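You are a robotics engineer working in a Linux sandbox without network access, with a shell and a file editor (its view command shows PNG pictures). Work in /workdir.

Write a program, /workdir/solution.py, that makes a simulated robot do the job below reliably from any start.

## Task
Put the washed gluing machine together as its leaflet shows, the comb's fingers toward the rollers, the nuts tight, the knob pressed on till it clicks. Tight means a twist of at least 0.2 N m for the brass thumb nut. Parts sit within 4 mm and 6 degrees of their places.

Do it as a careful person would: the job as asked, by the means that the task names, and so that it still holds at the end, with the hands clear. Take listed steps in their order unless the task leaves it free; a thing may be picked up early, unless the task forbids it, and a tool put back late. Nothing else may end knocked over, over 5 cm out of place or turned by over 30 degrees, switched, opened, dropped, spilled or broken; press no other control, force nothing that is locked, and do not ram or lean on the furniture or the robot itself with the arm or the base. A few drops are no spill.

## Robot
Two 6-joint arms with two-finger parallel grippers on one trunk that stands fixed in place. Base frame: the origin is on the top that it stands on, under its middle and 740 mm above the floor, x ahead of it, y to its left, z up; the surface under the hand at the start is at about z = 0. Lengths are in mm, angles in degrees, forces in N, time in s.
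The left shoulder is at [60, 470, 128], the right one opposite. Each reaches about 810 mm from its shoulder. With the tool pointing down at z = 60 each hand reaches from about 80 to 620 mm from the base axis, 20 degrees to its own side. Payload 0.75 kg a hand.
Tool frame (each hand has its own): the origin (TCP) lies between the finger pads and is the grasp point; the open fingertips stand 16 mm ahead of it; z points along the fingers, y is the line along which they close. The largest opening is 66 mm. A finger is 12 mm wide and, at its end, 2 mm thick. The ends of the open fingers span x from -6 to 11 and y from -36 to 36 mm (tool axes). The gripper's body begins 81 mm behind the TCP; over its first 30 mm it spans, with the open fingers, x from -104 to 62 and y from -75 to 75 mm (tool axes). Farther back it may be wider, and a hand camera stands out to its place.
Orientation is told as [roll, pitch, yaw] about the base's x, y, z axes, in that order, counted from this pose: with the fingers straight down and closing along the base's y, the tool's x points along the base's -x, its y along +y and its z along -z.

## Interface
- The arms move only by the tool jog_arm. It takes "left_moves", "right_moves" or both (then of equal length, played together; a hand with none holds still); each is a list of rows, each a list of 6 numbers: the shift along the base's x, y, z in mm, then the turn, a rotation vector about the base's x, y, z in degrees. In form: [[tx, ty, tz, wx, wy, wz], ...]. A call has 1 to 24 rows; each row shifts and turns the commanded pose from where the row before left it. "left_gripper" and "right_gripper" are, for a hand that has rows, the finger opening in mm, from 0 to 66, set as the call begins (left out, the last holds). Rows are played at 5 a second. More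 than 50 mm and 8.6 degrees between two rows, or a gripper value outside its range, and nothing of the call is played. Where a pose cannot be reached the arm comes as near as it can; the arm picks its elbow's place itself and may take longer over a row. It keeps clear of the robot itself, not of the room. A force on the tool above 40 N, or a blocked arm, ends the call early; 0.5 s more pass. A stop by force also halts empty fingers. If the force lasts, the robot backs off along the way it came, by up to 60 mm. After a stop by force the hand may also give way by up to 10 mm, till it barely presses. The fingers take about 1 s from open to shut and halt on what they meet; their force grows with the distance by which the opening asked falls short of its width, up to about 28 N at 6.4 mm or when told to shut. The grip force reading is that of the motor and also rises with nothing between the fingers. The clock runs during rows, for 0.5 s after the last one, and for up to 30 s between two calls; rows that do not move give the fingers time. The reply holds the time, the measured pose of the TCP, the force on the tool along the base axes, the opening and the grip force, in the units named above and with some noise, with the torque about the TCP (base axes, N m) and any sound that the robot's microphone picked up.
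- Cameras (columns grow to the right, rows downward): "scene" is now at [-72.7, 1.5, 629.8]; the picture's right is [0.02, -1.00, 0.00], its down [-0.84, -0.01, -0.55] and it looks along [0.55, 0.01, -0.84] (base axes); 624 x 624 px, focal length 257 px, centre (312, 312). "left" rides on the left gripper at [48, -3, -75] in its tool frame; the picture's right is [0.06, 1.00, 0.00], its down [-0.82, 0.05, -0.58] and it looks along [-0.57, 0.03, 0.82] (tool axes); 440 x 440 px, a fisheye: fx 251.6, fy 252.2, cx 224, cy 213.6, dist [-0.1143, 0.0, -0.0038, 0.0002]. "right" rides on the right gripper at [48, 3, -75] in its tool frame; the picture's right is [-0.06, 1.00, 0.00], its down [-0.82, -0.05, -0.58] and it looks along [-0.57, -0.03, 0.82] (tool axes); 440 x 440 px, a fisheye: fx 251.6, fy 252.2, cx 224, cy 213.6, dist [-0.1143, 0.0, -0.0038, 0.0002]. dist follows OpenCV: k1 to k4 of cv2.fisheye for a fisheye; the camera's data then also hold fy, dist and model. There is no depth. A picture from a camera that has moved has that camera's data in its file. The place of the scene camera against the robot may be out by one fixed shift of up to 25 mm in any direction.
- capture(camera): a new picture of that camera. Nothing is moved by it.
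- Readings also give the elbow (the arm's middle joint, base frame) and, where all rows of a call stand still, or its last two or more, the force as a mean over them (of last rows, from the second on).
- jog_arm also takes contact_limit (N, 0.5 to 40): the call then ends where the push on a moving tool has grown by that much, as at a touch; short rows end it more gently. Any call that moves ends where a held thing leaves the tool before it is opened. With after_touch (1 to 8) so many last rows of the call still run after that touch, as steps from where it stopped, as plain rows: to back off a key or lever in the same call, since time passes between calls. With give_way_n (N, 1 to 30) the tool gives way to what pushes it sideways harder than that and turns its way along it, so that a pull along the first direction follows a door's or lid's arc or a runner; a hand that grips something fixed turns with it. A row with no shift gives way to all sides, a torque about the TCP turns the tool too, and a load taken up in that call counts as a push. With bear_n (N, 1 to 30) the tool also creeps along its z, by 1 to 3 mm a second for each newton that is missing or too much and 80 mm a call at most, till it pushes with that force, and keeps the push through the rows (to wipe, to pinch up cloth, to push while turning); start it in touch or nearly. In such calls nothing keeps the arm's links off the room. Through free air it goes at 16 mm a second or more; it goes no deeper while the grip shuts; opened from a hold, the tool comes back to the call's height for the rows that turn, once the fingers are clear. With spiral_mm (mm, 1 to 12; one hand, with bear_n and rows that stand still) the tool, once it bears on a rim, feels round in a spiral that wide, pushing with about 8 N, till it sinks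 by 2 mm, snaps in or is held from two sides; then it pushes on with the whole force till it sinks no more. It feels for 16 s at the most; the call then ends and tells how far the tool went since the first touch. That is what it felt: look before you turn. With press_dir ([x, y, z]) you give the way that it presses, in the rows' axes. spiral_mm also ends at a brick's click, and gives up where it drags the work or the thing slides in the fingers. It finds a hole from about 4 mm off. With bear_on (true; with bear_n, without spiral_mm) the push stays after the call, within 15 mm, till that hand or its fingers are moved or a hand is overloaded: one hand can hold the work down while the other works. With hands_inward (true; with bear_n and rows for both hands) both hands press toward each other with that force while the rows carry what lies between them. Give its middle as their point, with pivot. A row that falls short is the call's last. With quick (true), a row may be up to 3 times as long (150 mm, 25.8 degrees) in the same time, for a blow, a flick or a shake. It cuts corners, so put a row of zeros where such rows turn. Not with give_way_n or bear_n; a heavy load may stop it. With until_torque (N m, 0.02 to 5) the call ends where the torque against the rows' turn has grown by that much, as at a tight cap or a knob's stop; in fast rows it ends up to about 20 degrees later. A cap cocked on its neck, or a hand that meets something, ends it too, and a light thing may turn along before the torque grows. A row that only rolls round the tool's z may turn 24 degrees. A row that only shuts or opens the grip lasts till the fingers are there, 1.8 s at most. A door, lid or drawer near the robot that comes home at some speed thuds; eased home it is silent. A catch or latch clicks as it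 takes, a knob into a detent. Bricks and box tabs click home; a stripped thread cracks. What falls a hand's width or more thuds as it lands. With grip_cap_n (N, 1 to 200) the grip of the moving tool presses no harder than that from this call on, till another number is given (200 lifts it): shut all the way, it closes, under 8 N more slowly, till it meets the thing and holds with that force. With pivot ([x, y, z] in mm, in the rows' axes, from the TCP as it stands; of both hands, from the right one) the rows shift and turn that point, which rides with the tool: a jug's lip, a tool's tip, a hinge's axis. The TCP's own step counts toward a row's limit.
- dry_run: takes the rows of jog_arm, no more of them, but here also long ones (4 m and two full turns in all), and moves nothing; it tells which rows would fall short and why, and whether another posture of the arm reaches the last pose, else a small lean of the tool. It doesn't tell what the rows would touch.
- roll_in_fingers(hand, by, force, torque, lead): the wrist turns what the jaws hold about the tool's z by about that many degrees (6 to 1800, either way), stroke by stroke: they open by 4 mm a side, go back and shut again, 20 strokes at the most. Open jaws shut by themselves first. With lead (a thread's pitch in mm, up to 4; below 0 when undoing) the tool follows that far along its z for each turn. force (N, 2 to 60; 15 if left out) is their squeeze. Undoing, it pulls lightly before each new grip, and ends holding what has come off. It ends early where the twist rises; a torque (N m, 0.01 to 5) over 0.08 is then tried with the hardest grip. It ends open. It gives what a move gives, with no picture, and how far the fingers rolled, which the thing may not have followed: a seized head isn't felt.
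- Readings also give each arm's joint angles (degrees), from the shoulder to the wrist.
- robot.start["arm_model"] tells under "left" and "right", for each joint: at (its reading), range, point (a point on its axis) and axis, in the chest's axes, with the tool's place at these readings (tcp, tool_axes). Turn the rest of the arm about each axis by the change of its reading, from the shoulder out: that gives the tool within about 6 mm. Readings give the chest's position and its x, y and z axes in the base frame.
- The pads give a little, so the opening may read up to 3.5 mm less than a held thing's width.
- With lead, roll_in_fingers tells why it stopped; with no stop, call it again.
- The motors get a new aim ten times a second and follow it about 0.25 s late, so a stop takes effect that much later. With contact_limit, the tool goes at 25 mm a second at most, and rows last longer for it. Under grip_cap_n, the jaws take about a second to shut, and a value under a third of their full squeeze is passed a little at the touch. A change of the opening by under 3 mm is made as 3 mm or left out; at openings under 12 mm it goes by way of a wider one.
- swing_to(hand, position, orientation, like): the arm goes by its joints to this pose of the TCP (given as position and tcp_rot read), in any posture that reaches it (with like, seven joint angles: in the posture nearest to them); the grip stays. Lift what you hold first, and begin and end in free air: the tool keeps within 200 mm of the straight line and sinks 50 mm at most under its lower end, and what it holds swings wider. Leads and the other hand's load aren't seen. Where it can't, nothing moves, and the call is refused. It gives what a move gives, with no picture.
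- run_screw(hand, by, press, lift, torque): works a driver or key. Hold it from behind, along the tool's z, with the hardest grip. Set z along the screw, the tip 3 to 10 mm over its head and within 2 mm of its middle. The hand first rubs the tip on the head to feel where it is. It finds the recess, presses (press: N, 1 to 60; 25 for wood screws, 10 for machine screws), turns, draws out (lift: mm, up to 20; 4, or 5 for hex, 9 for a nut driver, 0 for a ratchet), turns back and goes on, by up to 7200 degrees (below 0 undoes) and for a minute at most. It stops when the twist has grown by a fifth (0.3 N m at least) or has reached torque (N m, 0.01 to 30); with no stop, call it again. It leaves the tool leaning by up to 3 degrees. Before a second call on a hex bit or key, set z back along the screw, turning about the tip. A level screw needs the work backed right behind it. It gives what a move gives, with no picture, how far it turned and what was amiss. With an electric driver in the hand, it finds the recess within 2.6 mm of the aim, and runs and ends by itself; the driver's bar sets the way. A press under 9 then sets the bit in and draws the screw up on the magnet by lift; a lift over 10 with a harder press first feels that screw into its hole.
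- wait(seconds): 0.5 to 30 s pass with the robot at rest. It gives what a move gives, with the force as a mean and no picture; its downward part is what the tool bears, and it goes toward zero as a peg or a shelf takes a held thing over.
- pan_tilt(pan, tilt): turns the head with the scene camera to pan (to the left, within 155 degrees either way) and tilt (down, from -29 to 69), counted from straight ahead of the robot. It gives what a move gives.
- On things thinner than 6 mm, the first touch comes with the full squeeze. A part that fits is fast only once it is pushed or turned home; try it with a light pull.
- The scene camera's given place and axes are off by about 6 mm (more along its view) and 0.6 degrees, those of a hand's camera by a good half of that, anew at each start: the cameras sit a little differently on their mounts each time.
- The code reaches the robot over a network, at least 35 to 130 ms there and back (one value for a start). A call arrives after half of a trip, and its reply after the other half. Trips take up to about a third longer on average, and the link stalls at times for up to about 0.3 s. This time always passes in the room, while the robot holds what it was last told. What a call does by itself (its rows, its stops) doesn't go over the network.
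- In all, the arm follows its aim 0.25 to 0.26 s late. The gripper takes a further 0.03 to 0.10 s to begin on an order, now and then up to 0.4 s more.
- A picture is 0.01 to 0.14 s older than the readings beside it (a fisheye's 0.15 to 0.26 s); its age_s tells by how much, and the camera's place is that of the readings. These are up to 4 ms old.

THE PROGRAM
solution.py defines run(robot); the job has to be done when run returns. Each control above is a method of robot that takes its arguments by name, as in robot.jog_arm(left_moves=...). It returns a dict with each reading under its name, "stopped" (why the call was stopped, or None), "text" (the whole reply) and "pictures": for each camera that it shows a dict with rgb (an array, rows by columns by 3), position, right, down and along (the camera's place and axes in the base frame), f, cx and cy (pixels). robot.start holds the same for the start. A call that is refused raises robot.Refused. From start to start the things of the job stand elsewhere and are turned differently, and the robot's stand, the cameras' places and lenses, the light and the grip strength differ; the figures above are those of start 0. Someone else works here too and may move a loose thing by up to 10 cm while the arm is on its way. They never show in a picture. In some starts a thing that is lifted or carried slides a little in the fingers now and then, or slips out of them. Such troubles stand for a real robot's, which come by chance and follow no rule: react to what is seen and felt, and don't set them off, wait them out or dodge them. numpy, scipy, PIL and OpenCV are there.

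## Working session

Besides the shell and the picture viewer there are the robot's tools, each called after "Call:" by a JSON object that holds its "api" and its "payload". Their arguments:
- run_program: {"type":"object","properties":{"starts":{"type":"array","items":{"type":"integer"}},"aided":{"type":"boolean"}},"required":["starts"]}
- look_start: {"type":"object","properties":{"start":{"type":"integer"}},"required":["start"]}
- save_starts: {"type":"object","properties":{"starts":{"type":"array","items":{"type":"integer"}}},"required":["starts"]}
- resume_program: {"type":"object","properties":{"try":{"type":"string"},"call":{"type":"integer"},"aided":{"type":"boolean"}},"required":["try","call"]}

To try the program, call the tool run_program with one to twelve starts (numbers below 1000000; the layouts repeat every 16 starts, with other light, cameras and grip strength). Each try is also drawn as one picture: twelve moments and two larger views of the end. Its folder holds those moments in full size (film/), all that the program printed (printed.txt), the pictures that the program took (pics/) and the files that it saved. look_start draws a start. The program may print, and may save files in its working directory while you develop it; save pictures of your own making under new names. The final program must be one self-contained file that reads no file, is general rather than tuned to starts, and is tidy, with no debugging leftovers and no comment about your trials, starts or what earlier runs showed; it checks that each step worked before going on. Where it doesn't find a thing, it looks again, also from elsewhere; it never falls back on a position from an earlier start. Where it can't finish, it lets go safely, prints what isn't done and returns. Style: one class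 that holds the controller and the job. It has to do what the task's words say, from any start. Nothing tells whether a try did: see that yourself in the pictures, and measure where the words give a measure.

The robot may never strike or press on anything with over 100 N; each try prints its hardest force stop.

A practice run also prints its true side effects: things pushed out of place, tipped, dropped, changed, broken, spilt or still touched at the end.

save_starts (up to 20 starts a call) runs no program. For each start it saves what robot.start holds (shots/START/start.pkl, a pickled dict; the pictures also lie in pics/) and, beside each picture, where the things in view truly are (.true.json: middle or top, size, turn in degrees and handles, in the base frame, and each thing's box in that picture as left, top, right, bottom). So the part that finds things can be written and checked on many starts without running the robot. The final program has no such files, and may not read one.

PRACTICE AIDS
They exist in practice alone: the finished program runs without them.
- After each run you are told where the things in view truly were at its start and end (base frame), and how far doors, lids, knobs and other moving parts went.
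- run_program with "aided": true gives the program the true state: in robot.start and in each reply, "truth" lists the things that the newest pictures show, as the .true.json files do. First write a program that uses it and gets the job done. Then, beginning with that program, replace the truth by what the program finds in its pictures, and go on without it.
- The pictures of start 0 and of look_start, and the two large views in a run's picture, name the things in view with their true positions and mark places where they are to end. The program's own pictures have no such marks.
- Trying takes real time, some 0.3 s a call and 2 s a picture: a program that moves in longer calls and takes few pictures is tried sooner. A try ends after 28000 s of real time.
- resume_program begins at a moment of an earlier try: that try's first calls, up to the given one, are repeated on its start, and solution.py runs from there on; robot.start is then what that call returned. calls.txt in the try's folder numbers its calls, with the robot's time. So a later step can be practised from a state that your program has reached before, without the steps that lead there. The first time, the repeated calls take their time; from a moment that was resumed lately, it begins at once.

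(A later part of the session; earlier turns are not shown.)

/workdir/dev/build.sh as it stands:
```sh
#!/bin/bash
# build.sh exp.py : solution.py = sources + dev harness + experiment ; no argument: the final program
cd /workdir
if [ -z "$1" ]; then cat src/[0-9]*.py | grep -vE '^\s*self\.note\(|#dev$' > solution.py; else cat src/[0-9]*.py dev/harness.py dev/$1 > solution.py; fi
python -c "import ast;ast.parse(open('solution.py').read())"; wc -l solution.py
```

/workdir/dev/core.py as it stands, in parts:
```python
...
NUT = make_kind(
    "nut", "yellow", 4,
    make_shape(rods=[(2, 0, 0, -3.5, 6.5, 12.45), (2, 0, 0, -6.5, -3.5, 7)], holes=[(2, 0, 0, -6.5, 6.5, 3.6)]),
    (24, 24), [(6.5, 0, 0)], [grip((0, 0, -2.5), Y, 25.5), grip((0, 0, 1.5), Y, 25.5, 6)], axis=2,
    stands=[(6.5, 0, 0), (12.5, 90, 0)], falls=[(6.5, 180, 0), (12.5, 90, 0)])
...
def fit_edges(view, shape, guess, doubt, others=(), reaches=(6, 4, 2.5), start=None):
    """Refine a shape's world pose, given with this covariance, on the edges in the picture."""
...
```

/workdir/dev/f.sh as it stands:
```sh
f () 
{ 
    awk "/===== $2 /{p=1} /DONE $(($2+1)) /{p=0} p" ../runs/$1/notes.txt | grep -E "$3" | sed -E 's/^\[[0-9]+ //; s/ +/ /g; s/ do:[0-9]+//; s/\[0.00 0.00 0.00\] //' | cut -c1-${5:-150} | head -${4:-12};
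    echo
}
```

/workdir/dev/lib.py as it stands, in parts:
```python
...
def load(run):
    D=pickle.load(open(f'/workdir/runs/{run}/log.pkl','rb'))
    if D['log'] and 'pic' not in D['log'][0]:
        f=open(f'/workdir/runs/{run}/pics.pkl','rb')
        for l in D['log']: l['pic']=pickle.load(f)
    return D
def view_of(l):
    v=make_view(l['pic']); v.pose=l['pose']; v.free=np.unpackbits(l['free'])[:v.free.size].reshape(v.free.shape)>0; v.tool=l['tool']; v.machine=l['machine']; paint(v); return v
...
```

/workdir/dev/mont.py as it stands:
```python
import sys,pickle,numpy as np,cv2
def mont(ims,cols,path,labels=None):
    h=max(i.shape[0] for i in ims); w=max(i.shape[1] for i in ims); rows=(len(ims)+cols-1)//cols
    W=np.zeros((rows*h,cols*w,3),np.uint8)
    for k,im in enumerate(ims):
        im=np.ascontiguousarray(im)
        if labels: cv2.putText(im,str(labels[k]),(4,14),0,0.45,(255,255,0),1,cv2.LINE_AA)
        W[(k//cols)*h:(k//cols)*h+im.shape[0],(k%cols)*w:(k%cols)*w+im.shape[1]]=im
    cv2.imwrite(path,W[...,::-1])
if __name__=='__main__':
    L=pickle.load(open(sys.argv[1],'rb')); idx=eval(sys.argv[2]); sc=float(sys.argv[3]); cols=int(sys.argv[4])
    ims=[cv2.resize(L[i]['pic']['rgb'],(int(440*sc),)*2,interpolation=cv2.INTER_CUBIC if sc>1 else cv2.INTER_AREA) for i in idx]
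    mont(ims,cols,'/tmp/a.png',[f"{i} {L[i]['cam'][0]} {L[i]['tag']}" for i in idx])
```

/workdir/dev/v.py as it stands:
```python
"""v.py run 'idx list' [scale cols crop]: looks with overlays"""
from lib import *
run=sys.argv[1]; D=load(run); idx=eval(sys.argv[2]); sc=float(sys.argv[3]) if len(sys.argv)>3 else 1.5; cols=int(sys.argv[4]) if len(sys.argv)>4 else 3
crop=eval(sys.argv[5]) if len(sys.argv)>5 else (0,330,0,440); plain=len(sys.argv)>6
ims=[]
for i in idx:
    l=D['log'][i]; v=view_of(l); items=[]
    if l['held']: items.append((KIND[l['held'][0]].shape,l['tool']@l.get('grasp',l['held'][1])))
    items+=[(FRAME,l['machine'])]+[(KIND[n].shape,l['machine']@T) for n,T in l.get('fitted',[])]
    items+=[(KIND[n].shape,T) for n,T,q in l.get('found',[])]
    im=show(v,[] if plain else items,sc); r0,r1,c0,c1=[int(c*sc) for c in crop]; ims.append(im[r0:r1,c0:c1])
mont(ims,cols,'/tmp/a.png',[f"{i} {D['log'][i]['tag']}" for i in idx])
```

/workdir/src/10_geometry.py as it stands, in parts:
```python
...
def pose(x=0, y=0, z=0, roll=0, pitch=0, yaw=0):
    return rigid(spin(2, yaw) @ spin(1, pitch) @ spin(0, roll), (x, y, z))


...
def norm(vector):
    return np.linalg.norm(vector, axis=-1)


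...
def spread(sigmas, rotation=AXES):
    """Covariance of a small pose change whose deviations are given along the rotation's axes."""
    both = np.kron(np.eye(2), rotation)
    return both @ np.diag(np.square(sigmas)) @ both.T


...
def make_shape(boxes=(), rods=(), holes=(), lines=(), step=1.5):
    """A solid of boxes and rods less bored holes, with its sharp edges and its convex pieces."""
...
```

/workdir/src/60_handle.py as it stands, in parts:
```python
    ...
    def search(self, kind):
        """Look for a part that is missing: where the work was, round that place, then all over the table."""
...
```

Call:
{"api": "run_program", "payload": {"starts": [230,231,233,234,236,237,240,241,242]}}

```text
start 230: the program ran to its end; ended at 1815 s after 947 calls; force stops 0; side effects: none; picture: runs/050_start230/film.png
truly, at the start (base frame, mm): 
truly, at the end (base frame, mm): glue pan middle [301.0, -1.0, 22.0], turned -90.0 degrees; bronze half bearing middle [300.0, 100.0, 44.0], turned -90.0 degrees; white spacer block middle [300.0, -100.0, 73.0], turned -90.0 degrees; bronze half bearing middle [300.0, -100.0, 102.0], turned 90.0 degrees; black cap bar middle [299.0, 100.0, 117.0], turned -90.0 degrees; white spacer block middle [300.0, 100.0, 73.0], turned -90.0 degrees; bronze half bearing middle [300.0, 100.0, 102.0], turned 90.0 degrees; black cap bar middle [300.0, -100.0, 117.0], turned 90.0 degrees; brass glue roller middle [300.0, -7.0, 52.0], turned -180.0 degrees; rubber feed roller middle [300.0, 1.0, 94.0], turned -180.0 degrees; steel metering roller middle [342.0, -1.0, 52.0], turned 180.0 degrees; pick-off comb middle [263.0, 0.0, 67.0], turned -90.0 degrees; brass thumb nut middle [325.0, 100.0, 130.0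], turned -44.0 degrees; brass thumb nut middle [325.0, -100.0, 130.0], turned 165.0 degrees; brass thumb nut middle [275.0, 100.0, 130.0], turned -71.0 degrees; brass thumb nut middle [275.0, -100.0, 130.0], turned 5.0 degrees
[57 197s cpu90] nut:5 [300.00   2.00]
[947 1815s cpu277] undone [] wall 2122 MB 333

start 231: the program ran to its end; ended at 1808 s after 949 calls; force stops 0; side effects: none; picture: runs/050_start231/film.png
truly, at the start (base frame, mm): 
truly, at the end (base frame, mm): glue pan middle [301.0, -49.0, 22.0], turned 90.0 degrees; bronze half bearing middle [300.0, 50.0, 44.0], turned 90.0 degrees; white spacer block middle [300.0, -150.0, 73.0], turned 90.0 degrees; bronze half bearing middle [300.0, 50.0, 102.0], turned 90.0 degrees; black cap bar middle [300.0, -150.0, 117.0], turned 90.0 degrees; white spacer block middle [300.0, 50.0, 73.0], turned -90.0 degrees; bronze half bearing middle [300.0, -150.0, 102.0], turned -90.0 degrees; black cap bar middle [300.0, 51.0, 117.0], turned -90.0 degrees; brass glue roller middle [300.0, -56.0, 52.0], turned 0.0 degrees; rubber feed roller middle [300.0, -51.0, 94.0], turned 0.0 degrees; steel metering roller middle [342.0, -50.0, 52.0], turned 180.0 degrees; pick-off comb middle [263.0, -50.0, 67.0], turned -90.0 degrees; brass thumb nut middle [275.0, 50.0, 130.0], turned 64.0 degrees; brass thumb nut middle [325.0, -150.0, 130.0], turned 168.0 degrees; brass thumb nut middle [325.0, 50.0, 130.0], turned -171.0 degrees; brass thumb nut middle [275.0, -150.0, 130.0], turned -158.0 degrees
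[57 198s cpu89] spac:3 [294.00 -50.00]
Setback: the nut slipped out of the left hand.
[949 1808s cpu251] undone [] wall 2094 MB 370

start 233: the program ran to its end; ended at 2005 s after 1102 calls; force stops 0; side effects: none; picture: runs/050_start233/film.png
truly, at the start (base frame, mm): glue pan middle [462.0, -3.0, 14.0], turned -77.0 degrees; bronze half bearing middle [373.0, -411.0, 8.0], turned -31.0 degrees; white spacer block middle [122.0, -335.0, 21.0], turned -129.0 degrees; bronze half bearing middle [230.0, -333.0, 8.0], turned -91.0 degrees; black cap bar middle [395.0, -215.0, 6.0], turned 73.0 degrees; bronze half bearing middle [133.0, -149.0, 8.0], turned 142.0 degrees; white spacer block middle [183.0, -119.0, 21.0], turned 158.0 degrees; bronze half bearing middle [288.0, -413.0, 8.0], turned -61.0 degrees; black cap bar middle [242.0, -507.0, 6.0], turned -47.0 degrees; brass glue roller middle [244.0, 253.0, 38.0], turned -165.0 degrees; rubber feed roller middle [309.0, 278.0, 28.0], turned -165.0 degrees; steel metering roller middle [367.0, 294.0, 27.0], turned -165.0 degrees; pick-off comb middle [435.0, 312.0, 23.0], turned -75.0 degrees; brass thumb nut middle [352.0, -333.0, 7.0], turned -21.0 degrees; brass thumb nut middle [416.0, -350.0, 7.0], turned -36.0 degrees; brass thumb nut middle [440.0, -411.0, 7.0], turned 124.0 degrees
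truly, at the end (base frame, mm): glue pan middle [301.0, -49.0, 22.0], turned -90.0 degrees; white spacer block middle [300.0, -150.0, 73.0], turned -90.0 degrees; bronze half bearing middle [300.0, -150.0, 102.0], turned -90.0 degrees; black cap bar middle [300.0, -150.0, 117.0], turned 90.0 degrees; bronze half bearing middle [300.0, 50.0, 44.0], turned 90.0 degrees; white spacer block middle [300.0, 50.0, 73.0], turned -90.0 degrees; bronze half bearing middle [300.0, 50.0, 102.0], turned 90.0 degrees; black cap bar middle [300.0, 50.0, 117.0], turned 90.0 degrees; brass glue roller middle [300.0, -56.0, 52.0], turned 180.0 degrees; rubber feed roller middle [300.0, -49.0, 94.0], turned -180.0 degrees; steel metering roller middle [342.0, -51.0, 52.0], turned 180.0 degrees; pick-off comb middle [262.0, -51.0, 67.0], turned -90.0 degrees; brass thumb nut middle [275.0, 50.0, 130.0], turned 32.0 degrees; brass thumb nut middle [325.0, 50.0, 130.0], turned 38.0 degrees; brass thumb nut middle [325.0, -150.0, 130.0], turned -154.0 degrees; brass thumb nut middle [275.0, -150.0, 130.0], turned 117.0 degrees
[57 184s cpu77] complete [301.00 -48.00]
Setback: the knob does not lie where it was seen.
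[1102 2005s cpu269] undone [] wall 2318 MB 371

start 234: the program ran to its end; ended at 1574 s after 859 calls; force stops 0; side effects: none; picture: runs/050_start234/film.png
truly, at the start (base frame, mm): 
truly, at the end (base frame, mm): glue pan middle [301.0, -149.0, 22.0], turned -90.0 degrees; bronze half bearing middle [300.0, -250.0, 44.0], turned 90.0 degrees; white spacer block middle [300.0, -250.0, 73.0], turned -90.0 degrees; bronze half bearing middle [300.0, -250.0, 102.0], turned -90.0 degrees; black cap bar middle [300.0, -251.0, 117.0], turned 90.0 degrees; bronze half bearing middle [300.0, -50.0, 44.0], turned 90.0 degrees; white spacer block middle [300.0, -50.0, 73.0], turned -90.0 degrees; bronze half bearing middle [300.0, -50.0, 102.0], turned -90.0 degrees; black cap bar middle [300.0, -50.0, 117.0], turned -90.0 degrees; brass glue roller middle [299.0, -156.0, 52.0], turned 0.0 degrees; rubber feed roller middle [300.0, -150.0, 94.0], turned 0.0 degrees; steel metering roller middle [342.0, -151.0, 52.0], turned 0.0 degrees; pick-off comb middle [263.0, -151.0, 67.0], turned -90.0 degrees; brass thumb nut middle [275.0, -50.0, 130.0], turned 112.0 degrees; brass thumb nut middle [325.0, -250.0, 130.0], turned -111.0 degrees; brass thumb nut middle [275.0, -250.0, 130.0], turned 51.0 degrees
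[55 184s cpu84] stee:2 comb:2 [ 297.00 -148.00]
[859 1574s cpu213] undone [] wall 1885 MB 317

start 236: the program ran to its end; ended at 2967 s after 1395 calls; force stops 0; side effects: none; picture: runs/050_start236/film.png
truly, at the start (base frame, mm): 
truly, at the end (base frame, mm): glue pan middle [201.0, -49.0, 22.0], turned 90.0 degrees; bronze half bearing middle [200.0, -150.0, 44.0], turned -90.0 degrees; white spacer block middle [200.0, -150.0, 73.0], turned 90.0 degrees; bronze half bearing middle [200.0, -150.0, 102.0], turned -90.0 degrees; black cap bar middle [200.0, -150.0, 117.0], turned 89.0 degrees; bronze half bearing middle [200.0, 50.0, 44.0], turned -90.0 degrees; white spacer block middle [200.0, 50.0, 73.0], turned 90.0 degrees; bronze half bearing middle [200.0, 50.0, 102.0], turned 90.0 degrees; black cap bar middle [200.0, 50.0, 117.0], turned 90.0 degrees; brass glue roller middle [200.0, -57.0, 52.0], turned 180.0 degrees; rubber feed roller middle [200.0, -51.0, 94.0], turned 180.0 degrees; steel metering roller middle [242.0, -49.0, 52.0], turned 180.0 degrees; pick-off comb middle [162.0, -50.0, 67.0], turned -90.0 degrees; brass thumb nut middle [175.0, 50.0, 130.0], turned -100.0 degrees; brass thumb nut middle [172.0, -132.0, 42.0], turned 118.0 degrees; brass thumb nut middle [225.0, -150.0, 130.0], turned -127.0 degrees
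[52 182s cpu83] complete [200.00 -50.00]
Setback: the nut is not seen in the fingers.
Setback: the nut is not on its stud.
Setback: no nut is seen within reach.
Setback: no nut is seen within reach.
Setback: no nut is seen within reach.
Setback: no nut is seen within reach.
Setback: no nut is seen within reach.
Setback: no nut is seen within reach.
Setback: no nut is seen within reach.
Setback: no nut is seen within reach.
[1395 2967s cpu572] undone [16, 17] wall 3210 MB 375

start 237: the program ran to its end; ended at 2026 s after 1042 calls; force stops 0; side effects: none; picture: runs/050_start237/film.png
truly, at the start (base frame, mm): 
truly, at the end (base frame, mm): glue pan middle [301.0, -1.0, 22.0], turned -90.0 degrees; white spacer block middle [300.0, -100.0, 73.0], turned 90.0 degrees; bronze half bearing middle [300.0, -100.0, 102.0], turned -90.0 degrees; black cap bar middle [300.0, -100.0, 117.0], turned 91.0 degrees; bronze half bearing middle [300.0, 100.0, 44.0], turned 90.0 degrees; white spacer block middle [300.0, 100.0, 73.0], turned -90.0 degrees; bronze half bearing middle [300.0, 100.0, 102.0], turned 90.0 degrees; black cap bar middle [300.0, 100.0, 117.0], turned -90.0 degrees; brass glue roller middle [300.0, -6.0, 52.0], turned -180.0 degrees; rubber feed roller middle [300.0, -1.0, 94.0], turned -180.0 degrees; steel metering roller middle [342.0, -1.0, 52.0], turned 180.0 degrees; pick-off comb middle [263.0, 0.0, 67.0], turned -90.0 degrees; brass thumb nut middle [325.0, -100.0, 130.0], turned 83.0 degrees; brass thumb nut middle [325.0, 100.0, 130.0], turned -142.0 degrees; brass thumb nut middle [275.0, -100.0, 130.0], turned 2.0 degrees; brass thumb nut middle [275.0, 100.0, 130.0], turned -147.0 degrees
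[57 188s cpu89] complete [296.00  -4.00]
Setback: the right arm was halted: stopped in row 6 (right hand): the held thing left the tool; the commanded pose is now the measured one.
Setback: the cap bar slipped out of the right hand.
Setback: no free way for the right arm.
[1042 2026s cpu416] undone [] wall 2410 MB 368

start 240: the program ran to its end; ended at 1961 s after 1033 calls; force stops 1, the hardest at 40 N; side effects: none; picture: runs/050_start240/film.png
truly, at the start (base frame, mm): glue pan middle [482.0, -75.0, 14.0], turned 92.0 degrees; bronze half bearing middle [157.0, 75.0, 8.0], turned 44.0 degrees; white spacer block middle [400.0, -383.0, 21.0], turned -49.0 degrees; bronze half bearing middle [230.0, -333.0, 8.0], turned -56.0 degrees; black cap bar middle [218.0, -255.0, 6.0], turned -24.0 degrees; bronze half bearing middle [410.0, -177.0, 8.0], turned -88.0 degrees; white spacer block middle [217.0, -165.0, 21.0], turned 94.0 degrees; bronze half bearing middle [305.0, -315.0, 8.0], turned -69.0 degrees; black cap bar middle [406.0, -481.0, 6.0], turned 100.0 degrees; brass glue roller middle [231.0, 277.0, 38.0], turned -177.0 degrees; rubber feed roller middle [300.0, 289.0, 28.0], turned -177.0 degrees; steel metering roller middle [360.0, 293.0, 27.0], turned -177.0 degrees; pick-off comb middle [468.0, 248.0, 22.0], turned 113.0 degrees; brass thumb nut middle [271.0, -396.0, 7.0], turned 132.0 degrees; brass thumb nut middle [392.0, 48.0, 7.0], turned 55.0 degrees; brass thumb nut middle [155.0, -25.0, 7.0], turned -167.0 degrees
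truly, at the end (base frame, mm): glue pan middle [301.0, -1.0, 22.0], turned 90.0 degrees; bronze half bearing middle [300.0, 100.0, 44.0], turned 90.0 degrees; white spacer block middle [300.0, 100.0, 73.0], turned 90.0 degrees; bronze half bearing middle [300.0, -100.0, 102.0], turned -90.0 degrees; black cap bar middle [300.0, -101.0, 117.0], turned -90.0 degrees; white spacer block middle [300.0, -100.0, 73.0], turned 90.0 degrees; bronze half bearing middle [300.0, 100.0, 102.0], turned 90.0 degrees; black cap bar middle [299.0, 100.0, 117.0], turned -90.0 degrees; brass glue roller middle [300.0, -7.0, 52.0], turned -180.0 degrees; rubber feed roller middle [300.0, 1.0, 94.0], turned 0.0 degrees; steel metering roller middle [342.0, 0.0, 52.0], turned 180.0 degrees; pick-off comb middle [262.0, 0.0, 67.0], turned -90.0 degrees; brass thumb nut middle [275.0, -100.0, 130.0], turned 167.0 degrees; brass thumb nut middle [275.0, 100.0, 130.0], turned -35.0 degrees; brass thumb nut middle [325.0, 100.0, 130.0], turned 178.0 degrees; brass thumb nut middle [325.0, -100.0, 130.0], turned -90.0 degrees
[55 183s cpu81] complete [300.00  -6.00]
Setback: the left arm was halted: stopped in row 1 (left hand): the force on the tool passed its limit at 40 N (the readings are from after the stop); the commanded pose is now the measured one.
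[1033 1961s cpu283] undone [] wall 2323 MB 366

start 241: the program ran to its end; ended at 2056 s after 1092 calls; force stops 0; side effects: none; picture: runs/050_start241/film.png
truly, at the start (base frame, mm): glue pan middle [438.0, 63.0, 14.0], turned -90.0 degrees; bronze half bearing middle [106.0, 15.0, 8.0], turned 160.0 degrees; white spacer block middle [316.0, 163.0, 21.0], turned 177.0 degrees; bronze half bearing middle [247.0, -305.0, 8.0], turned -53.0 degrees; black cap bar middle [544.0, -462.0, 6.0], turned -86.0 degrees; bronze half bearing middle [270.0, -193.0, 8.0], turned 127.0 degrees; white spacer block middle [557.0, -340.0, 21.0], turned -103.0 degrees; bronze half bearing middle [120.0, -301.0, 8.0], turned -125.0 degrees; black cap bar middle [459.0, -115.0, 6.0], turned 178.0 degrees; brass glue roller middle [261.0, 382.0, 38.0], turned 159.0 degrees; rubber feed roller middle [328.0, 365.0, 28.0], turned 159.0 degrees; steel metering roller middle [384.0, 343.0, 27.0], turned 159.0 degrees; pick-off comb middle [518.0, 360.0, 11.0], turned -91.0 degrees; brass thumb nut middle [268.0, -410.0, 7.0], turned -132.0 degrees; brass thumb nut middle [197.0, -234.0, 7.0], turned -72.0 degrees; brass thumb nut middle [439.0, -339.0, 7.0], turned -89.0 degrees
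truly, at the end (base frame, mm): glue pan middle [301.0, -1.0, 22.0], turned 90.0 degrees; bronze half bearing middle [300.0, 100.0, 44.0], turned 90.0 degrees; white spacer block middle [300.0, 100.0, 73.0], turned -90.0 degrees; bronze half bearing middle [300.0, 100.0, 102.0], turned 90.0 degrees; black cap bar middle [300.0, 99.0, 117.0], turned 90.0 degrees; white spacer block middle [300.0, -100.0, 73.0], turned -90.0 degrees; bronze half bearing middle [300.0, -101.0, 102.0], turned 90.0 degrees; black cap bar middle [300.0, -101.0, 117.0], turned 90.0 degrees; brass glue roller middle [300.0, -6.0, 52.0], turned -180.0 degrees; rubber feed roller middle [300.0, 1.0, 94.0], turned -180.0 degrees; steel metering roller middle [342.0, 0.0, 52.0], turned 0.0 degrees; pick-off comb middle [263.0, 0.0, 67.0], turned -90.0 degrees; brass thumb nut middle [325.0, -100.0, 130.0], turned -103.0 degrees; brass thumb nut middle [275.0, 100.0, 130.0], turned -38.0 degrees; brass thumb nut middle [275.0, -100.0, 130.0], turned -54.0 degrees; brass thumb nut middle [325.0, 100.0, 130.0], turned 46.0 degrees
[59 202s cpu89] comb:3 [296.00   2.00]
[1092 2056s cpu281] undone [] wall 2332 MB 332

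start 242: the program ran to its end; ended at 1874 s after 983 calls; force stops 0; side effects: none; picture: runs/050_start242/film.png
truly, at the start (base frame, mm): glue pan middle [457.0, 92.0, 14.0], turned 105.0 degrees; bronze half bearing middle [560.0, -418.0, 8.0], turned 6.0 degrees; white spacer block middle [178.0, -293.0, 21.0], turned -155.0 degrees; bronze half bearing middle [252.0, -332.0, 8.0], turned -99.0 degrees; black cap bar middle [154.0, -103.0, 6.0], turned 86.0 degrees; bronze half bearing middle [443.0, -228.0, 8.0], turned -81.0 degrees; white spacer block middle [539.0, -347.0, 21.0], turned 129.0 degrees; bronze half bearing middle [377.0, -417.0, 8.0], turned -58.0 degrees; black cap bar middle [321.0, -306.0, 6.0], turned 12.0 degrees; brass glue roller middle [159.0, 244.0, 38.0], turned 174.0 degrees; rubber feed roller middle [229.0, 245.0, 28.0], turned 174.0 degrees; steel metering roller middle [289.0, 239.0, 27.0], turned 174.0 degrees; pick-off comb middle [346.0, 214.0, 24.0], turned 78.0 degrees; brass thumb nut middle [390.0, -273.0, 7.0], turned 144.0 degrees; brass thumb nut middle [68.0, -261.0, 7.0], turned -24.0 degrees; brass thumb nut middle [173.0, -192.0, 7.0], turned -152.0 degrees
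truly, at the end (base frame, mm): glue pan middle [300.0, -49.0, 22.0], turned 90.0 degrees; bronze half bearing middle [300.0, 50.0, 44.0], turned -90.0 degrees; white spacer block middle [300.0, 50.0, 73.0], turned -90.0 degrees; bronze half bearing middle [300.0, -150.0, 102.0], turned -90.0 degrees; black cap bar middle [300.0, 50.0, 117.0], turned -90.0 degrees; white spacer block middle [300.0, -150.0, 73.0], turned -90.0 degrees; bronze half bearing middle [300.0, 50.0, 102.0], turned 90.0 degrees; black cap bar middle [300.0, -150.0, 117.0], turned -90.0 degrees; brass glue roller middle [300.0, -57.0, 52.0], turned 180.0 degrees; rubber feed roller middle [300.0, -50.0, 94.0], turned -180.0 degrees; steel metering roller middle [342.0, -49.0, 52.0], turned 0.0 degrees; pick-off comb middle [262.0, -51.0, 67.0], turned -90.0 degrees; brass thumb nut middle [275.0, -150.0, 130.0], turned 176.0 degrees; brass thumb nut middle [275.0, 50.0, 130.0], turned -49.0 degrees; brass thumb nut middle [325.0, -150.0, 130.0], turned -180.0 degrees; brass thumb nut middle [325.0, 50.0, 130.0], turned -14.0 degrees
[53 174s cpu80] complete [303.00 -48.00]
Setback: the knob is not seen in the fingers.
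[983 1874s cpu276] undone [] wall 2184 MB 366
```

```bash
cd /workdir/dev; ./build.sh; source f.sh; f 050_start236 16 "." 42 170 | sed 's/\.00//g'; for r in 237 242; do echo == $r; grep -B5 -A1 -E "SETBACK.*(no free|not seen|left the tool)" ../runs/050_start$r/notes.txt | sed -E 's/^\[[0-9]+ //; s/ +/ /g; s/\.00//g' | cut -c1-250; done
```

```text
2087 solution.py
1653s L204] ===== 16 nut
1653s L204] PLAN nut right 64.36 False [ 48.31 -347.49 6.48] tool z [ 0 -0.71 -0.71] x [-0 -0.71 0.71]
1660s L205] scan [array([ 0.34, 0.14, 0.76, -0.72, 0.01, -0])]
1660s L205] refit 0.64 [-0.03 0.12 0.34 -0.58 0 -0.01]
1668s L205] line_up 2 [ 0.21 0.31 -0.02] [-0.18 -0.07 0.44]
1668s L206] refit 0.7 [-0.20 -0.58 -0.12 -0.32 -0.45 0.16]
1669s L206] miss [ 0.35 -0.55 0.40 -0.70 -0.48 -0.15]
1671s L206] gap 24.7 32.9
1673s L207] hold 0.29 68 [0 0 0 0 0 0] frame 0 0
1673s L207] SETBACK the nut is not seen in the fingers fetch:1758 take:1664 grab:1646
1675s L208] hold 0.29 68 [0 0 0 0 0 0] frame 0 0
1680s L209] hold 0.35 67 [0.21 0.48 1.26 0.13 7.25 0.13] frame 0 0
1685s L209] set [ 0.19 -0.09 4.98 0.37 0 0.25]
1694s L211] ===== 16 nut
1694s L211] PLAN nut right 176.1 False [ 140.62 -294.74 6.70] tool z [ 0.50 -0.50 -0.71] x [ 0.50 -0.50 0.71]
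1707s L212] scan [array([ -0.14, 0.98, -0.46, -140.89, -107.85, -0.06])]
1707s L212] PLAN nut right 2.71 True [ 140.48 -293.76 6.24] tool z [-0.03 0.04 -1] x [ 0.50 -0.87 -0.05]
1712s L213] scan [array([ 1.02, -0.21, 0.28, 125.13, 125.31, 1.35])]
1712s L213] refit 0.68 [ 1.09 -0.24 -1.96 -0.65 -0.66 -0.14]
1721s L213] line_up 3 [-0.97 -0.27 0.23] [ 0.36 -0.24 0.08]
1721s L214] refit 0.64 [-0.55 0.19 -1.93 -0.79 -0.90 -0.25]
1724s L214] line_up 1 [ 0.57 -0.03 0.47] [-0.44 -1.16 -0.13]
1724s L215] refit 0.65 [ 0.34 -0.17 0.27 -0.97 -2.07 -0.02]
1725s L215] miss [-0.45 0.87 -0.92 -2.13 -2.89 0.01]
1726s L215] gap 24.3 33.3
1729s L216] hold 0.72 68 [ 0.66 0.13 -1.11 -0.06 3.24 -0] frame 0.68 6
1734s L217] hold 0.71 68 [ 0.36 -0.10 -0.79 0.13 0.31 -0.01] frame 0.73 361
1736s L218] hold 0.69 68 [ 0.10 -0.04 -0.10 -0.13 -0.26 0.01] frame 0.73 369
1742s L218] line_up 3 [-0.78 0.19 0.61] [-0.17 -0.21 0.12]
1743s L219] hold 0.73 68 [-0.08 -0.03 0.12 -0.06 0.11 0] frame 0.71 378
1743s L219] PECK False [ 1.18 0.50 8.53 0.49 0.21 -0.03] short -2.85 [-0.5, -1.1, 13.3]
1759s L220] line_up 2 [-0.46 -0.33 -0.09] [-0.10 0 -0.20]
1762s L220] SETBACK the nut is not on its stud tighten:1959 regrip:1953
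1916s L246] ===== 16 nut
1916s L246] SETBACK no nut is seen within reach fetch:1756 choose:1745
2067s L272] ===== 16 nut
2067s L272] SETBACK no nut is seen within reach fetch:1756 choose:1745
2216s L298] ===== 16 nut
2216s L298] SETBACK no nut is seen within reach fetch:1756 choose:1745
2365s L324] ===== 16 nut
2365s L324] SETBACK no nut is seen within reach fetch:1756 choose:1745
2522s L350] ===== 16 nut

== 237
682s L95] hold 0.62 76 [-0.27 -0.03 -2.09 -0.04 0.24 -0.13] frame 0.69 139
687s L96] hold 0.83 77 [-0.33 -0.04 -0.18 -0.05 -1.22 0.11] frame 0 0
690s L96] set [-1.38 -0.39 0.51 0.15 0.21 -0.29]
694s L97] PLAN spacer right 1.1 True [ 97.44 -113.04 21.97] tool z [ 0 -0 -1] x [-0.51 -0.86 0]
700s L97] STOP stopped in row 6 (right hand): the held thing left the tool; the commanded pose is now the
700s L97] SETBACK the right arm was halted: stopped in row 6 (right hand): the held thing left the tool; the commanded pose is now the measured one do:2077 fetch:1758 take:1656 travel:1429 follow:1309 play:2203 play:1286
705s L98] ===== 7 spacer
--
1035s L144] gap 17.1 32.5
1038s L144] STOP stopped in row 8 (right hand): the held thing left the tool; the commanded pose is now the
1038s L144] SETBACK the cap bar slipped out of the right hand do:2077 fetch:1758 take:1664 grab:1644 shift:1326 trace:1321 play:2203 play:1282
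1042s L145] ===== 11 cap bar
1042s L145] PLAN cap bar right 15.76 False [ 353.33 -479.75 5.69] tool z [ 0 -0 -1] x [ 0.97 0.24 -0]
1042s L145] SETBACK no free way for the right arm do:2077 fetch:1758 take:1656 travel:1428
1088s L148] ===== 11 cap bar
== 242
1783s L210] line_up 2 [ 0.54 -0.49 1.18] [-0.10 -0.65 -0.38]
1783s L211] refit 0.52 [ 0.54 1.48 -1.86 1.67 -0.34 -1.86]
1785s L211] miss [-2.17 -2.43 0.02 -1.15 1.50 -1.98]
1787s L211] gap 40.8 32.7
1789s L212] hold 0.32 122 [0 0 0 0 0 0] frame 0 0
1789s L212] SETBACK the knob is not seen in the fingers do:2077 fetch:1758 take:1664 grab:1646
1793s L213] hold 0.32 126 [0 0 0 0 0 0] frame 0 0
```

```bash
cd /workdir/dev; python v.py 050_start236 "[206,207,209,210,211,212,213,214,216,219,220,221]" 2 4 "(50,250,120,330)" plain
```

```text
(no output)
```

View /tmp/a.png

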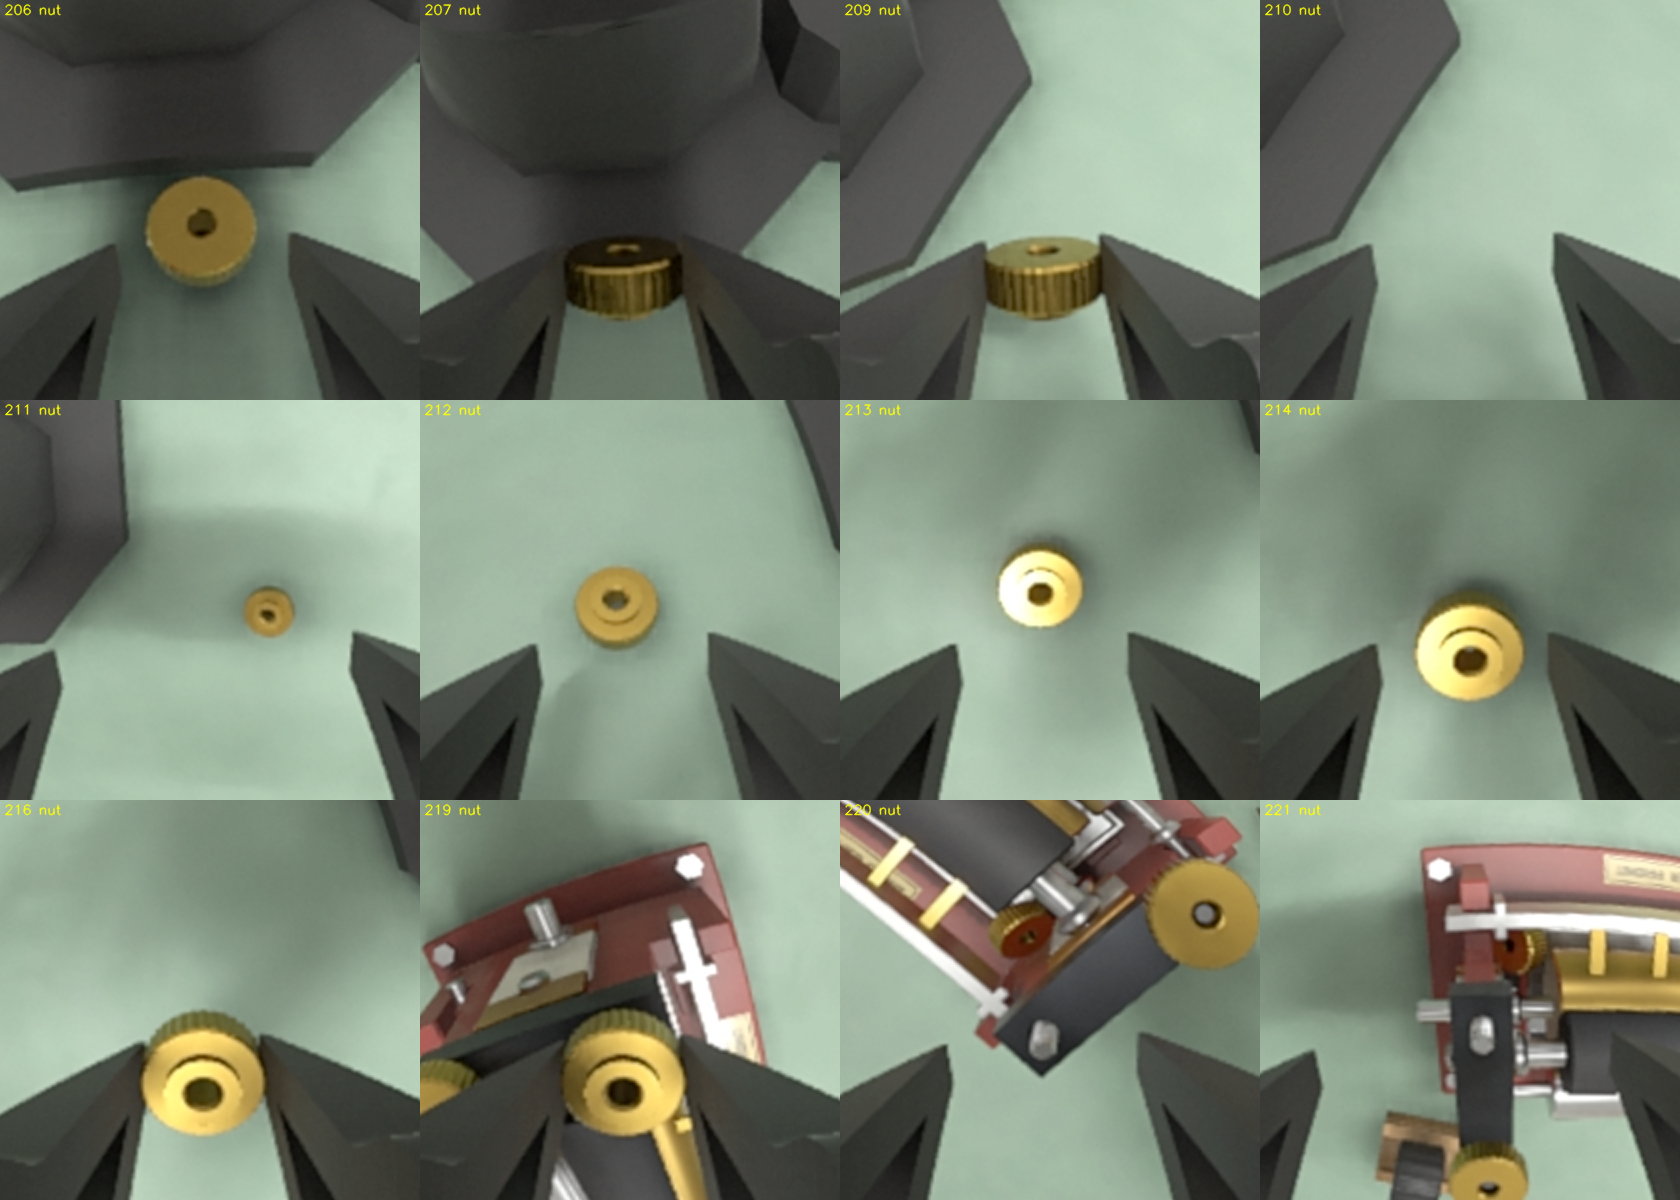

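```bash
cd /workdir/dev; cat > t_stat3.py <<'EOF'
import glob,re,math,collections
R=collections.defaultdict(list)
for p in sorted(glob.glob('/workdir/runs/0[345]*/notes.txt')):
    cur=None
    if int(p.split('/')[-2][:3])<37: continue
    for line in open(p):
        m=re.search(r'L(\d+)\] PLAN nut (\w+) \S+ (\w+) .*tool z \[([^]]*)\] x \[([^]]*)\]',line)
        if m: z=[float(v) for v in m.group(4).split()]; x=[float(v) for v in m.group(5).split()]; cur=round(math.degrees(math.atan2(x[2],-z[2]))/9)*9; continue
        if 'PLAN' in line or 'SETBACK' in line: cur=None
        m=re.search(r'L(\d+)\] hold (\S+) \d+ \[([^]]*)\]',line)
        if m and cur is not None:
            R[cur].append((p.split('/')[-2][:3]+'_'+p.split('start')[1][:-10],int(m.group(1)),float(m.group(2)),round(float(m.group(3).split()[4])))); cur=None
for k in sorted(R):
    v=R[k]; print(k,len(v),[(a,b,c,d) for a,b,c,d in v if c<0.55 or abs(d)>9][:8])
EOF
python t_stat3.py; ls -la ../runs/*/pics.pkl | awk '{print $5,$9}' | sed 's/..\/runs\///; s/\/pics.pkl//' | tr '\n' ';' | cut -c1-1500
```

```text
-45 9 []
-18 1 []
-9 1 []
0 365 [('042_81', 164, 0.59, -16)]
9 7 []
18 12 [('040_76', 178, 0.41, 7), ('041_12', 136, 0.36, -1)]
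27 6 [('045_220', 235, 0.33, 0)]
36 3 [('041_5', 41, 0.49, 1)]
45 6 [('041_14', 108, 0.49, 1), ('041_5', 167, 0.49, -2), ('050_236', 207, 0.29, 0)]
17442630 011_start17;16279788 011_start18;15698367 011_start19;19186893 011_start20;17442630 011_start22;17442630 011_start23;16861209 011_start24;17442630 011_start26;16279788 011_start27;17442630 011_start28;18024051 011_start29;30233892 014_start19;30815313 014_start22;31978155 014_start23;31396734 014_start28;6395631 018_start19;5232789 018_start22;5814210 018_start23;5814210 018_start28;20931156 019_start19;22093998 019_start22;20349735 019_start28;22675419 020_start19;581421 020_start22;1162842 020_start28;14535525 021_start19;1162842 021_start22;15698367 021_start28;5814210 023_start19;1162842 024_start19;581421 025_start19;5814210 026_start19;4069947 027_start19;581421 028_start19;5232789 029_start19;8139894 031_start19;1744263 032_start19;2325684 033_start19;5814210 035_start19;39536628 037_start61;4651368 038_start58;4651368 039_start58;9302736 047_start15;124424094 049_start1007;144192408 049_start200;170937774 049_start203;158146512 049_start216;127912620 049_start219;120935568 049_start222;136633935 049_start223;140122461 049_start228;148262355 049_start229;127331199 050_start230;126168357 050_start231;135471093 050_start233;115121358 050_start234;251173872 050_start236;140122461 050_start237;141866724 050_start240;134889672 050_start241;130819725 050_start242;
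```

```bash
cd /workdir; sed -n '/^def in_sight/,$p' src/30_vision.py | head -130
```

```text
def in_sight(view, shape, place, others=()):
    """World points and tangents of those edges of a shape that the picture should show."""
    eye = carry(inverse(place), view.pose[:3, 3])
    points, tangents = outline(shape, eye)
    keep = sample(view.free, project(view, carry(place, points)))
    keep &= norm(np.cross(tangents, unit(points - eye))) > 0.25
    keep[keep] = ~hidden(shape, eye, points[keep])
    points, tangents = carry(place, points[keep]), tangents[keep] @ place[:3, :3].T
    for other, where in others:
        back = inverse(where)
        keep = ~hidden(other, carry(back, view.pose[:3, 3]), carry(back, points), 0)
        points, tangents = points[keep], tangents[keep]
    return points, tangents


def fit_edges(view, shape, guess, doubt, others=(), reaches=(6, 4, 2.5), start=None):
    """Refine a shape's world pose, given with this covariance, on the edges in the picture."""
    fit = Record(pose=guess if start is None else start, score=0, length=0)
    stiffness, turn = np.linalg.inv(doubt), view.pose[:3, :3]
    for reach in reaches:
        points, tangents = in_sight(view, shape, fit.pose, others)
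        if len(points) < 8:
            return Record(pose=guess, score=0, length=0)
        found, size, slopes, scale = edge_peaks(
            view, carry(inverse(view.pose), points), tangents @ turn, reach)
        slopes = slopes @ turn.T
        slopes = np.c_[slopes, np.radians(np.cross(points - fit.pose[:3, 3], slopes))]
        weight = np.minimum(scale * shape.step / 2.5, 1)
        step, fit.information, hits = solve_edges(
            found, size ** 2 / (size ** 2 + 64), slopes, weight / 2, stiffness,
            between(guess, fit.pose), reach)
        fit.pose, fit.length = moved(fit.pose, step), weight.sum()
        fit.score = hits @ weight / fit.length
    return fit


def fit_fingers(view, mount, gap):
    """The camera's true pose in the tool, from the outline of the open, empty fingers."""
    corners = ((8.67, 0, 15.2), (-0.96, 0, 15.2), (-20.4, 5.4, -38), (8.67, 2.1, 15.2), (16.9, 20.2, -26))
    a, b, c, d, e = np.array(corners) + (0, gap / 2, 0)
    points, tangents = map(np.vstack, zip(line(a, b, 1.2), line(b, c, 2), line(e, d, 1.6)))
    points = np.vstack((points, points * (1, -1, 1)))
    tangents = np.vstack((tangents, tangents * (-1, 1, -1)))
    stiffness, tool = np.linalg.inv(spread((5, 5, 5, 0.1, 0.1, 0.1))), inverse(mount)
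    for reach in (24, 14, 8, 4, 2.5):
        seen = carry(tool, points)
        found, size, slopes, _ = edge_peaks(view, seen, tangents @ tool[:3, :3].T, reach)
        size = np.maximum(size, 0)
        step, _, _ = solve_edges(
            found, size ** 2 / (size ** 2 + 225), np.c_[slopes, np.radians(np.cross(seen, slopes))],
            1, stiffness, between(np.eye(4), tool @ mount), reach)
        tool = twist(step) @ tool
    return inverse(tool)


def blobs(mask, least):
    """The connected patches of a mask that have at least so many pixels, largest first."""
    _, labels, stats, _ = cv2.connectedComponentsWithStats(mask.astype(np.uint8))
    areas = stats[1:, cv2.CC_STAT_AREA]
    return [labels == k + 1 for k in np.argsort(-areas) if areas[k] >= least]


def middle(mask):
    return np.argwhere(mask).mean(0)[::-1]


def edge_match(view, shape, place, radius, others=()):
    """How well a shape's edges lie on the picture's, for each shift of up to so many pixels."""
    points, tangents = in_sight(view, shape, place, others)
    places = project(view, points)
    along = project(view, points + 0.1 * tangents) - places
    direction = np.rint(np.arctan2(along[:, 0], -along[:, 1]) * 8 / np.pi).astype(int) % 8
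    if getattr(view, "padded", None) is None:
        view.padded = np.pad((view.edges - 0.25) * view.free, ((0, 0), (MARGIN, MARGIN), (MARGIN, MARGIN)))
    windows = np.lib.stride_tricks.sliding_window_view(view.padded, (2 * radius + 1,) * 2, (1, 2))
    columns, rows = np.rint(places).astype(int).T + MARGIN - radius
    weight = np.float32(np.minimum(norm(along) * 10 * shape.step, 2.5))
    return np.tensordot(weight, windows[direction, rows, columns], 1)


def best_shift(scores):
    row, column = np.unravel_index(scores.argmax(), scores.shape)
    return np.array((column, row)) - len(scores) // 2, scores[row, column]


def shifted(view, place, shift, level=False):
    """A pose moved so that it shows these pixels further on: round the camera, or on its level."""
    spot = project(view, place[:3, 3])
    if level:
        return rigid(place[:3, :3], on_level(view, spot + shift, place[2, 3]))
    turn = np.degrees(np.cross(rays(view, spot), rays(view, spot + shift)))
    return view.pose @ twist(np.r_[0, 0, 0, turn]) @ inverse(view.pose) @ place


def find_frame(view, guess, doubt):
    """The frame's pose in this view when it is only roughly known."""
    starts = []
    for yaw, height in itertools.product(range(-9, 10, 3), (0, -12, 12)):
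        start = lifted(guess @ pose(yaw=yaw), height)
        shift, score = best_shift(edge_match(view, FRAME, start, 45))
        starts.append((score, shifted(view, start, shift)))
    starts.sort(key=lambda pair: -pair[0])
    return max((fit_edges(view, FRAME, guess, doubt, (), (9, 6, 4, 2.5), start) for _, start in starts[:6]),
               key=lambda fit: fit.score)
```

```bash
cd /workdir/dev; cat > t_hub.py <<'EOF'
from lib import *
import glob
HUB=make_shape(rods=NUT.shape.rods[1:],step=1)
def hub(view,place):
    up=place if place[2,2]<0 else place@pose(z=3,roll=180)
    f=fit_edges(view,HUB,up,spread((.5,.5,.5,.1,.1,.1)),(),(2.5,))
    return f.score
if __name__=='__main__':
  out=[]
  for p in sorted(glob.glob('/workdir/runs/05[0-9]*/pics.pkl')+glob.glob('/workdir/runs/049*/pics.pkl')):
    run=p.split('/')[-2]; D=load(run)
    for i,l in enumerate(D['log']):
        N=[T for n,T,q in l.get('found',[]) if n=='nut' and abs(T[2,2])>.9 and T[2,3]<12]
        if not N or (run=='050_start236' and i>215): continue
        v=view_of(l)
        for T in N: out.append((run,i,norm(v.pose[:3,3]-T[:3,3]),hub(v,T),run=='050_start236' and i>210,T[2,2]))
    del D
  print([(i,int(d),round(s,2),round(z)) for r,i,d,s,h,z in out if h])
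  for lo,hi in ((0,200),(200,280),(280,500)):
    v=sorted([(round(float(s),2),r[-4:],i) for r,i,d,s,h,z in out if not h and lo<=d<hi]); print(lo,len(v),v[len(v)//2][0],v[-6:])
EOF
python t_hub.py
```

```text
[(211, 257, np.float64(0.56), -1), (212, 156, np.float64(0.36), 1), (213, 154, np.float64(0.45), -1)]
0 187 0.05 [(0.18, 't231', 192), (0.18, 't242', 164), (0.19, 't203', 137), (0.24, 't203', 119), (0.25, 't203', 107), (0.5, 't236', 210)]
200 30 0.03 [(0.06, 't229', 22), (0.06, 't230', 26), (0.06, 't231', 18), (0.07, 't237', 145), (0.07, 't237', 146), (0.11, 't200', 204)]
280 203 0.09 [(0.31, 't234', 15), (0.31, 't237', 20), (0.33, 't231', 24), (0.34, 't237', 25), (0.43, 't203', 24), (0.45, 't234', 19)]
```

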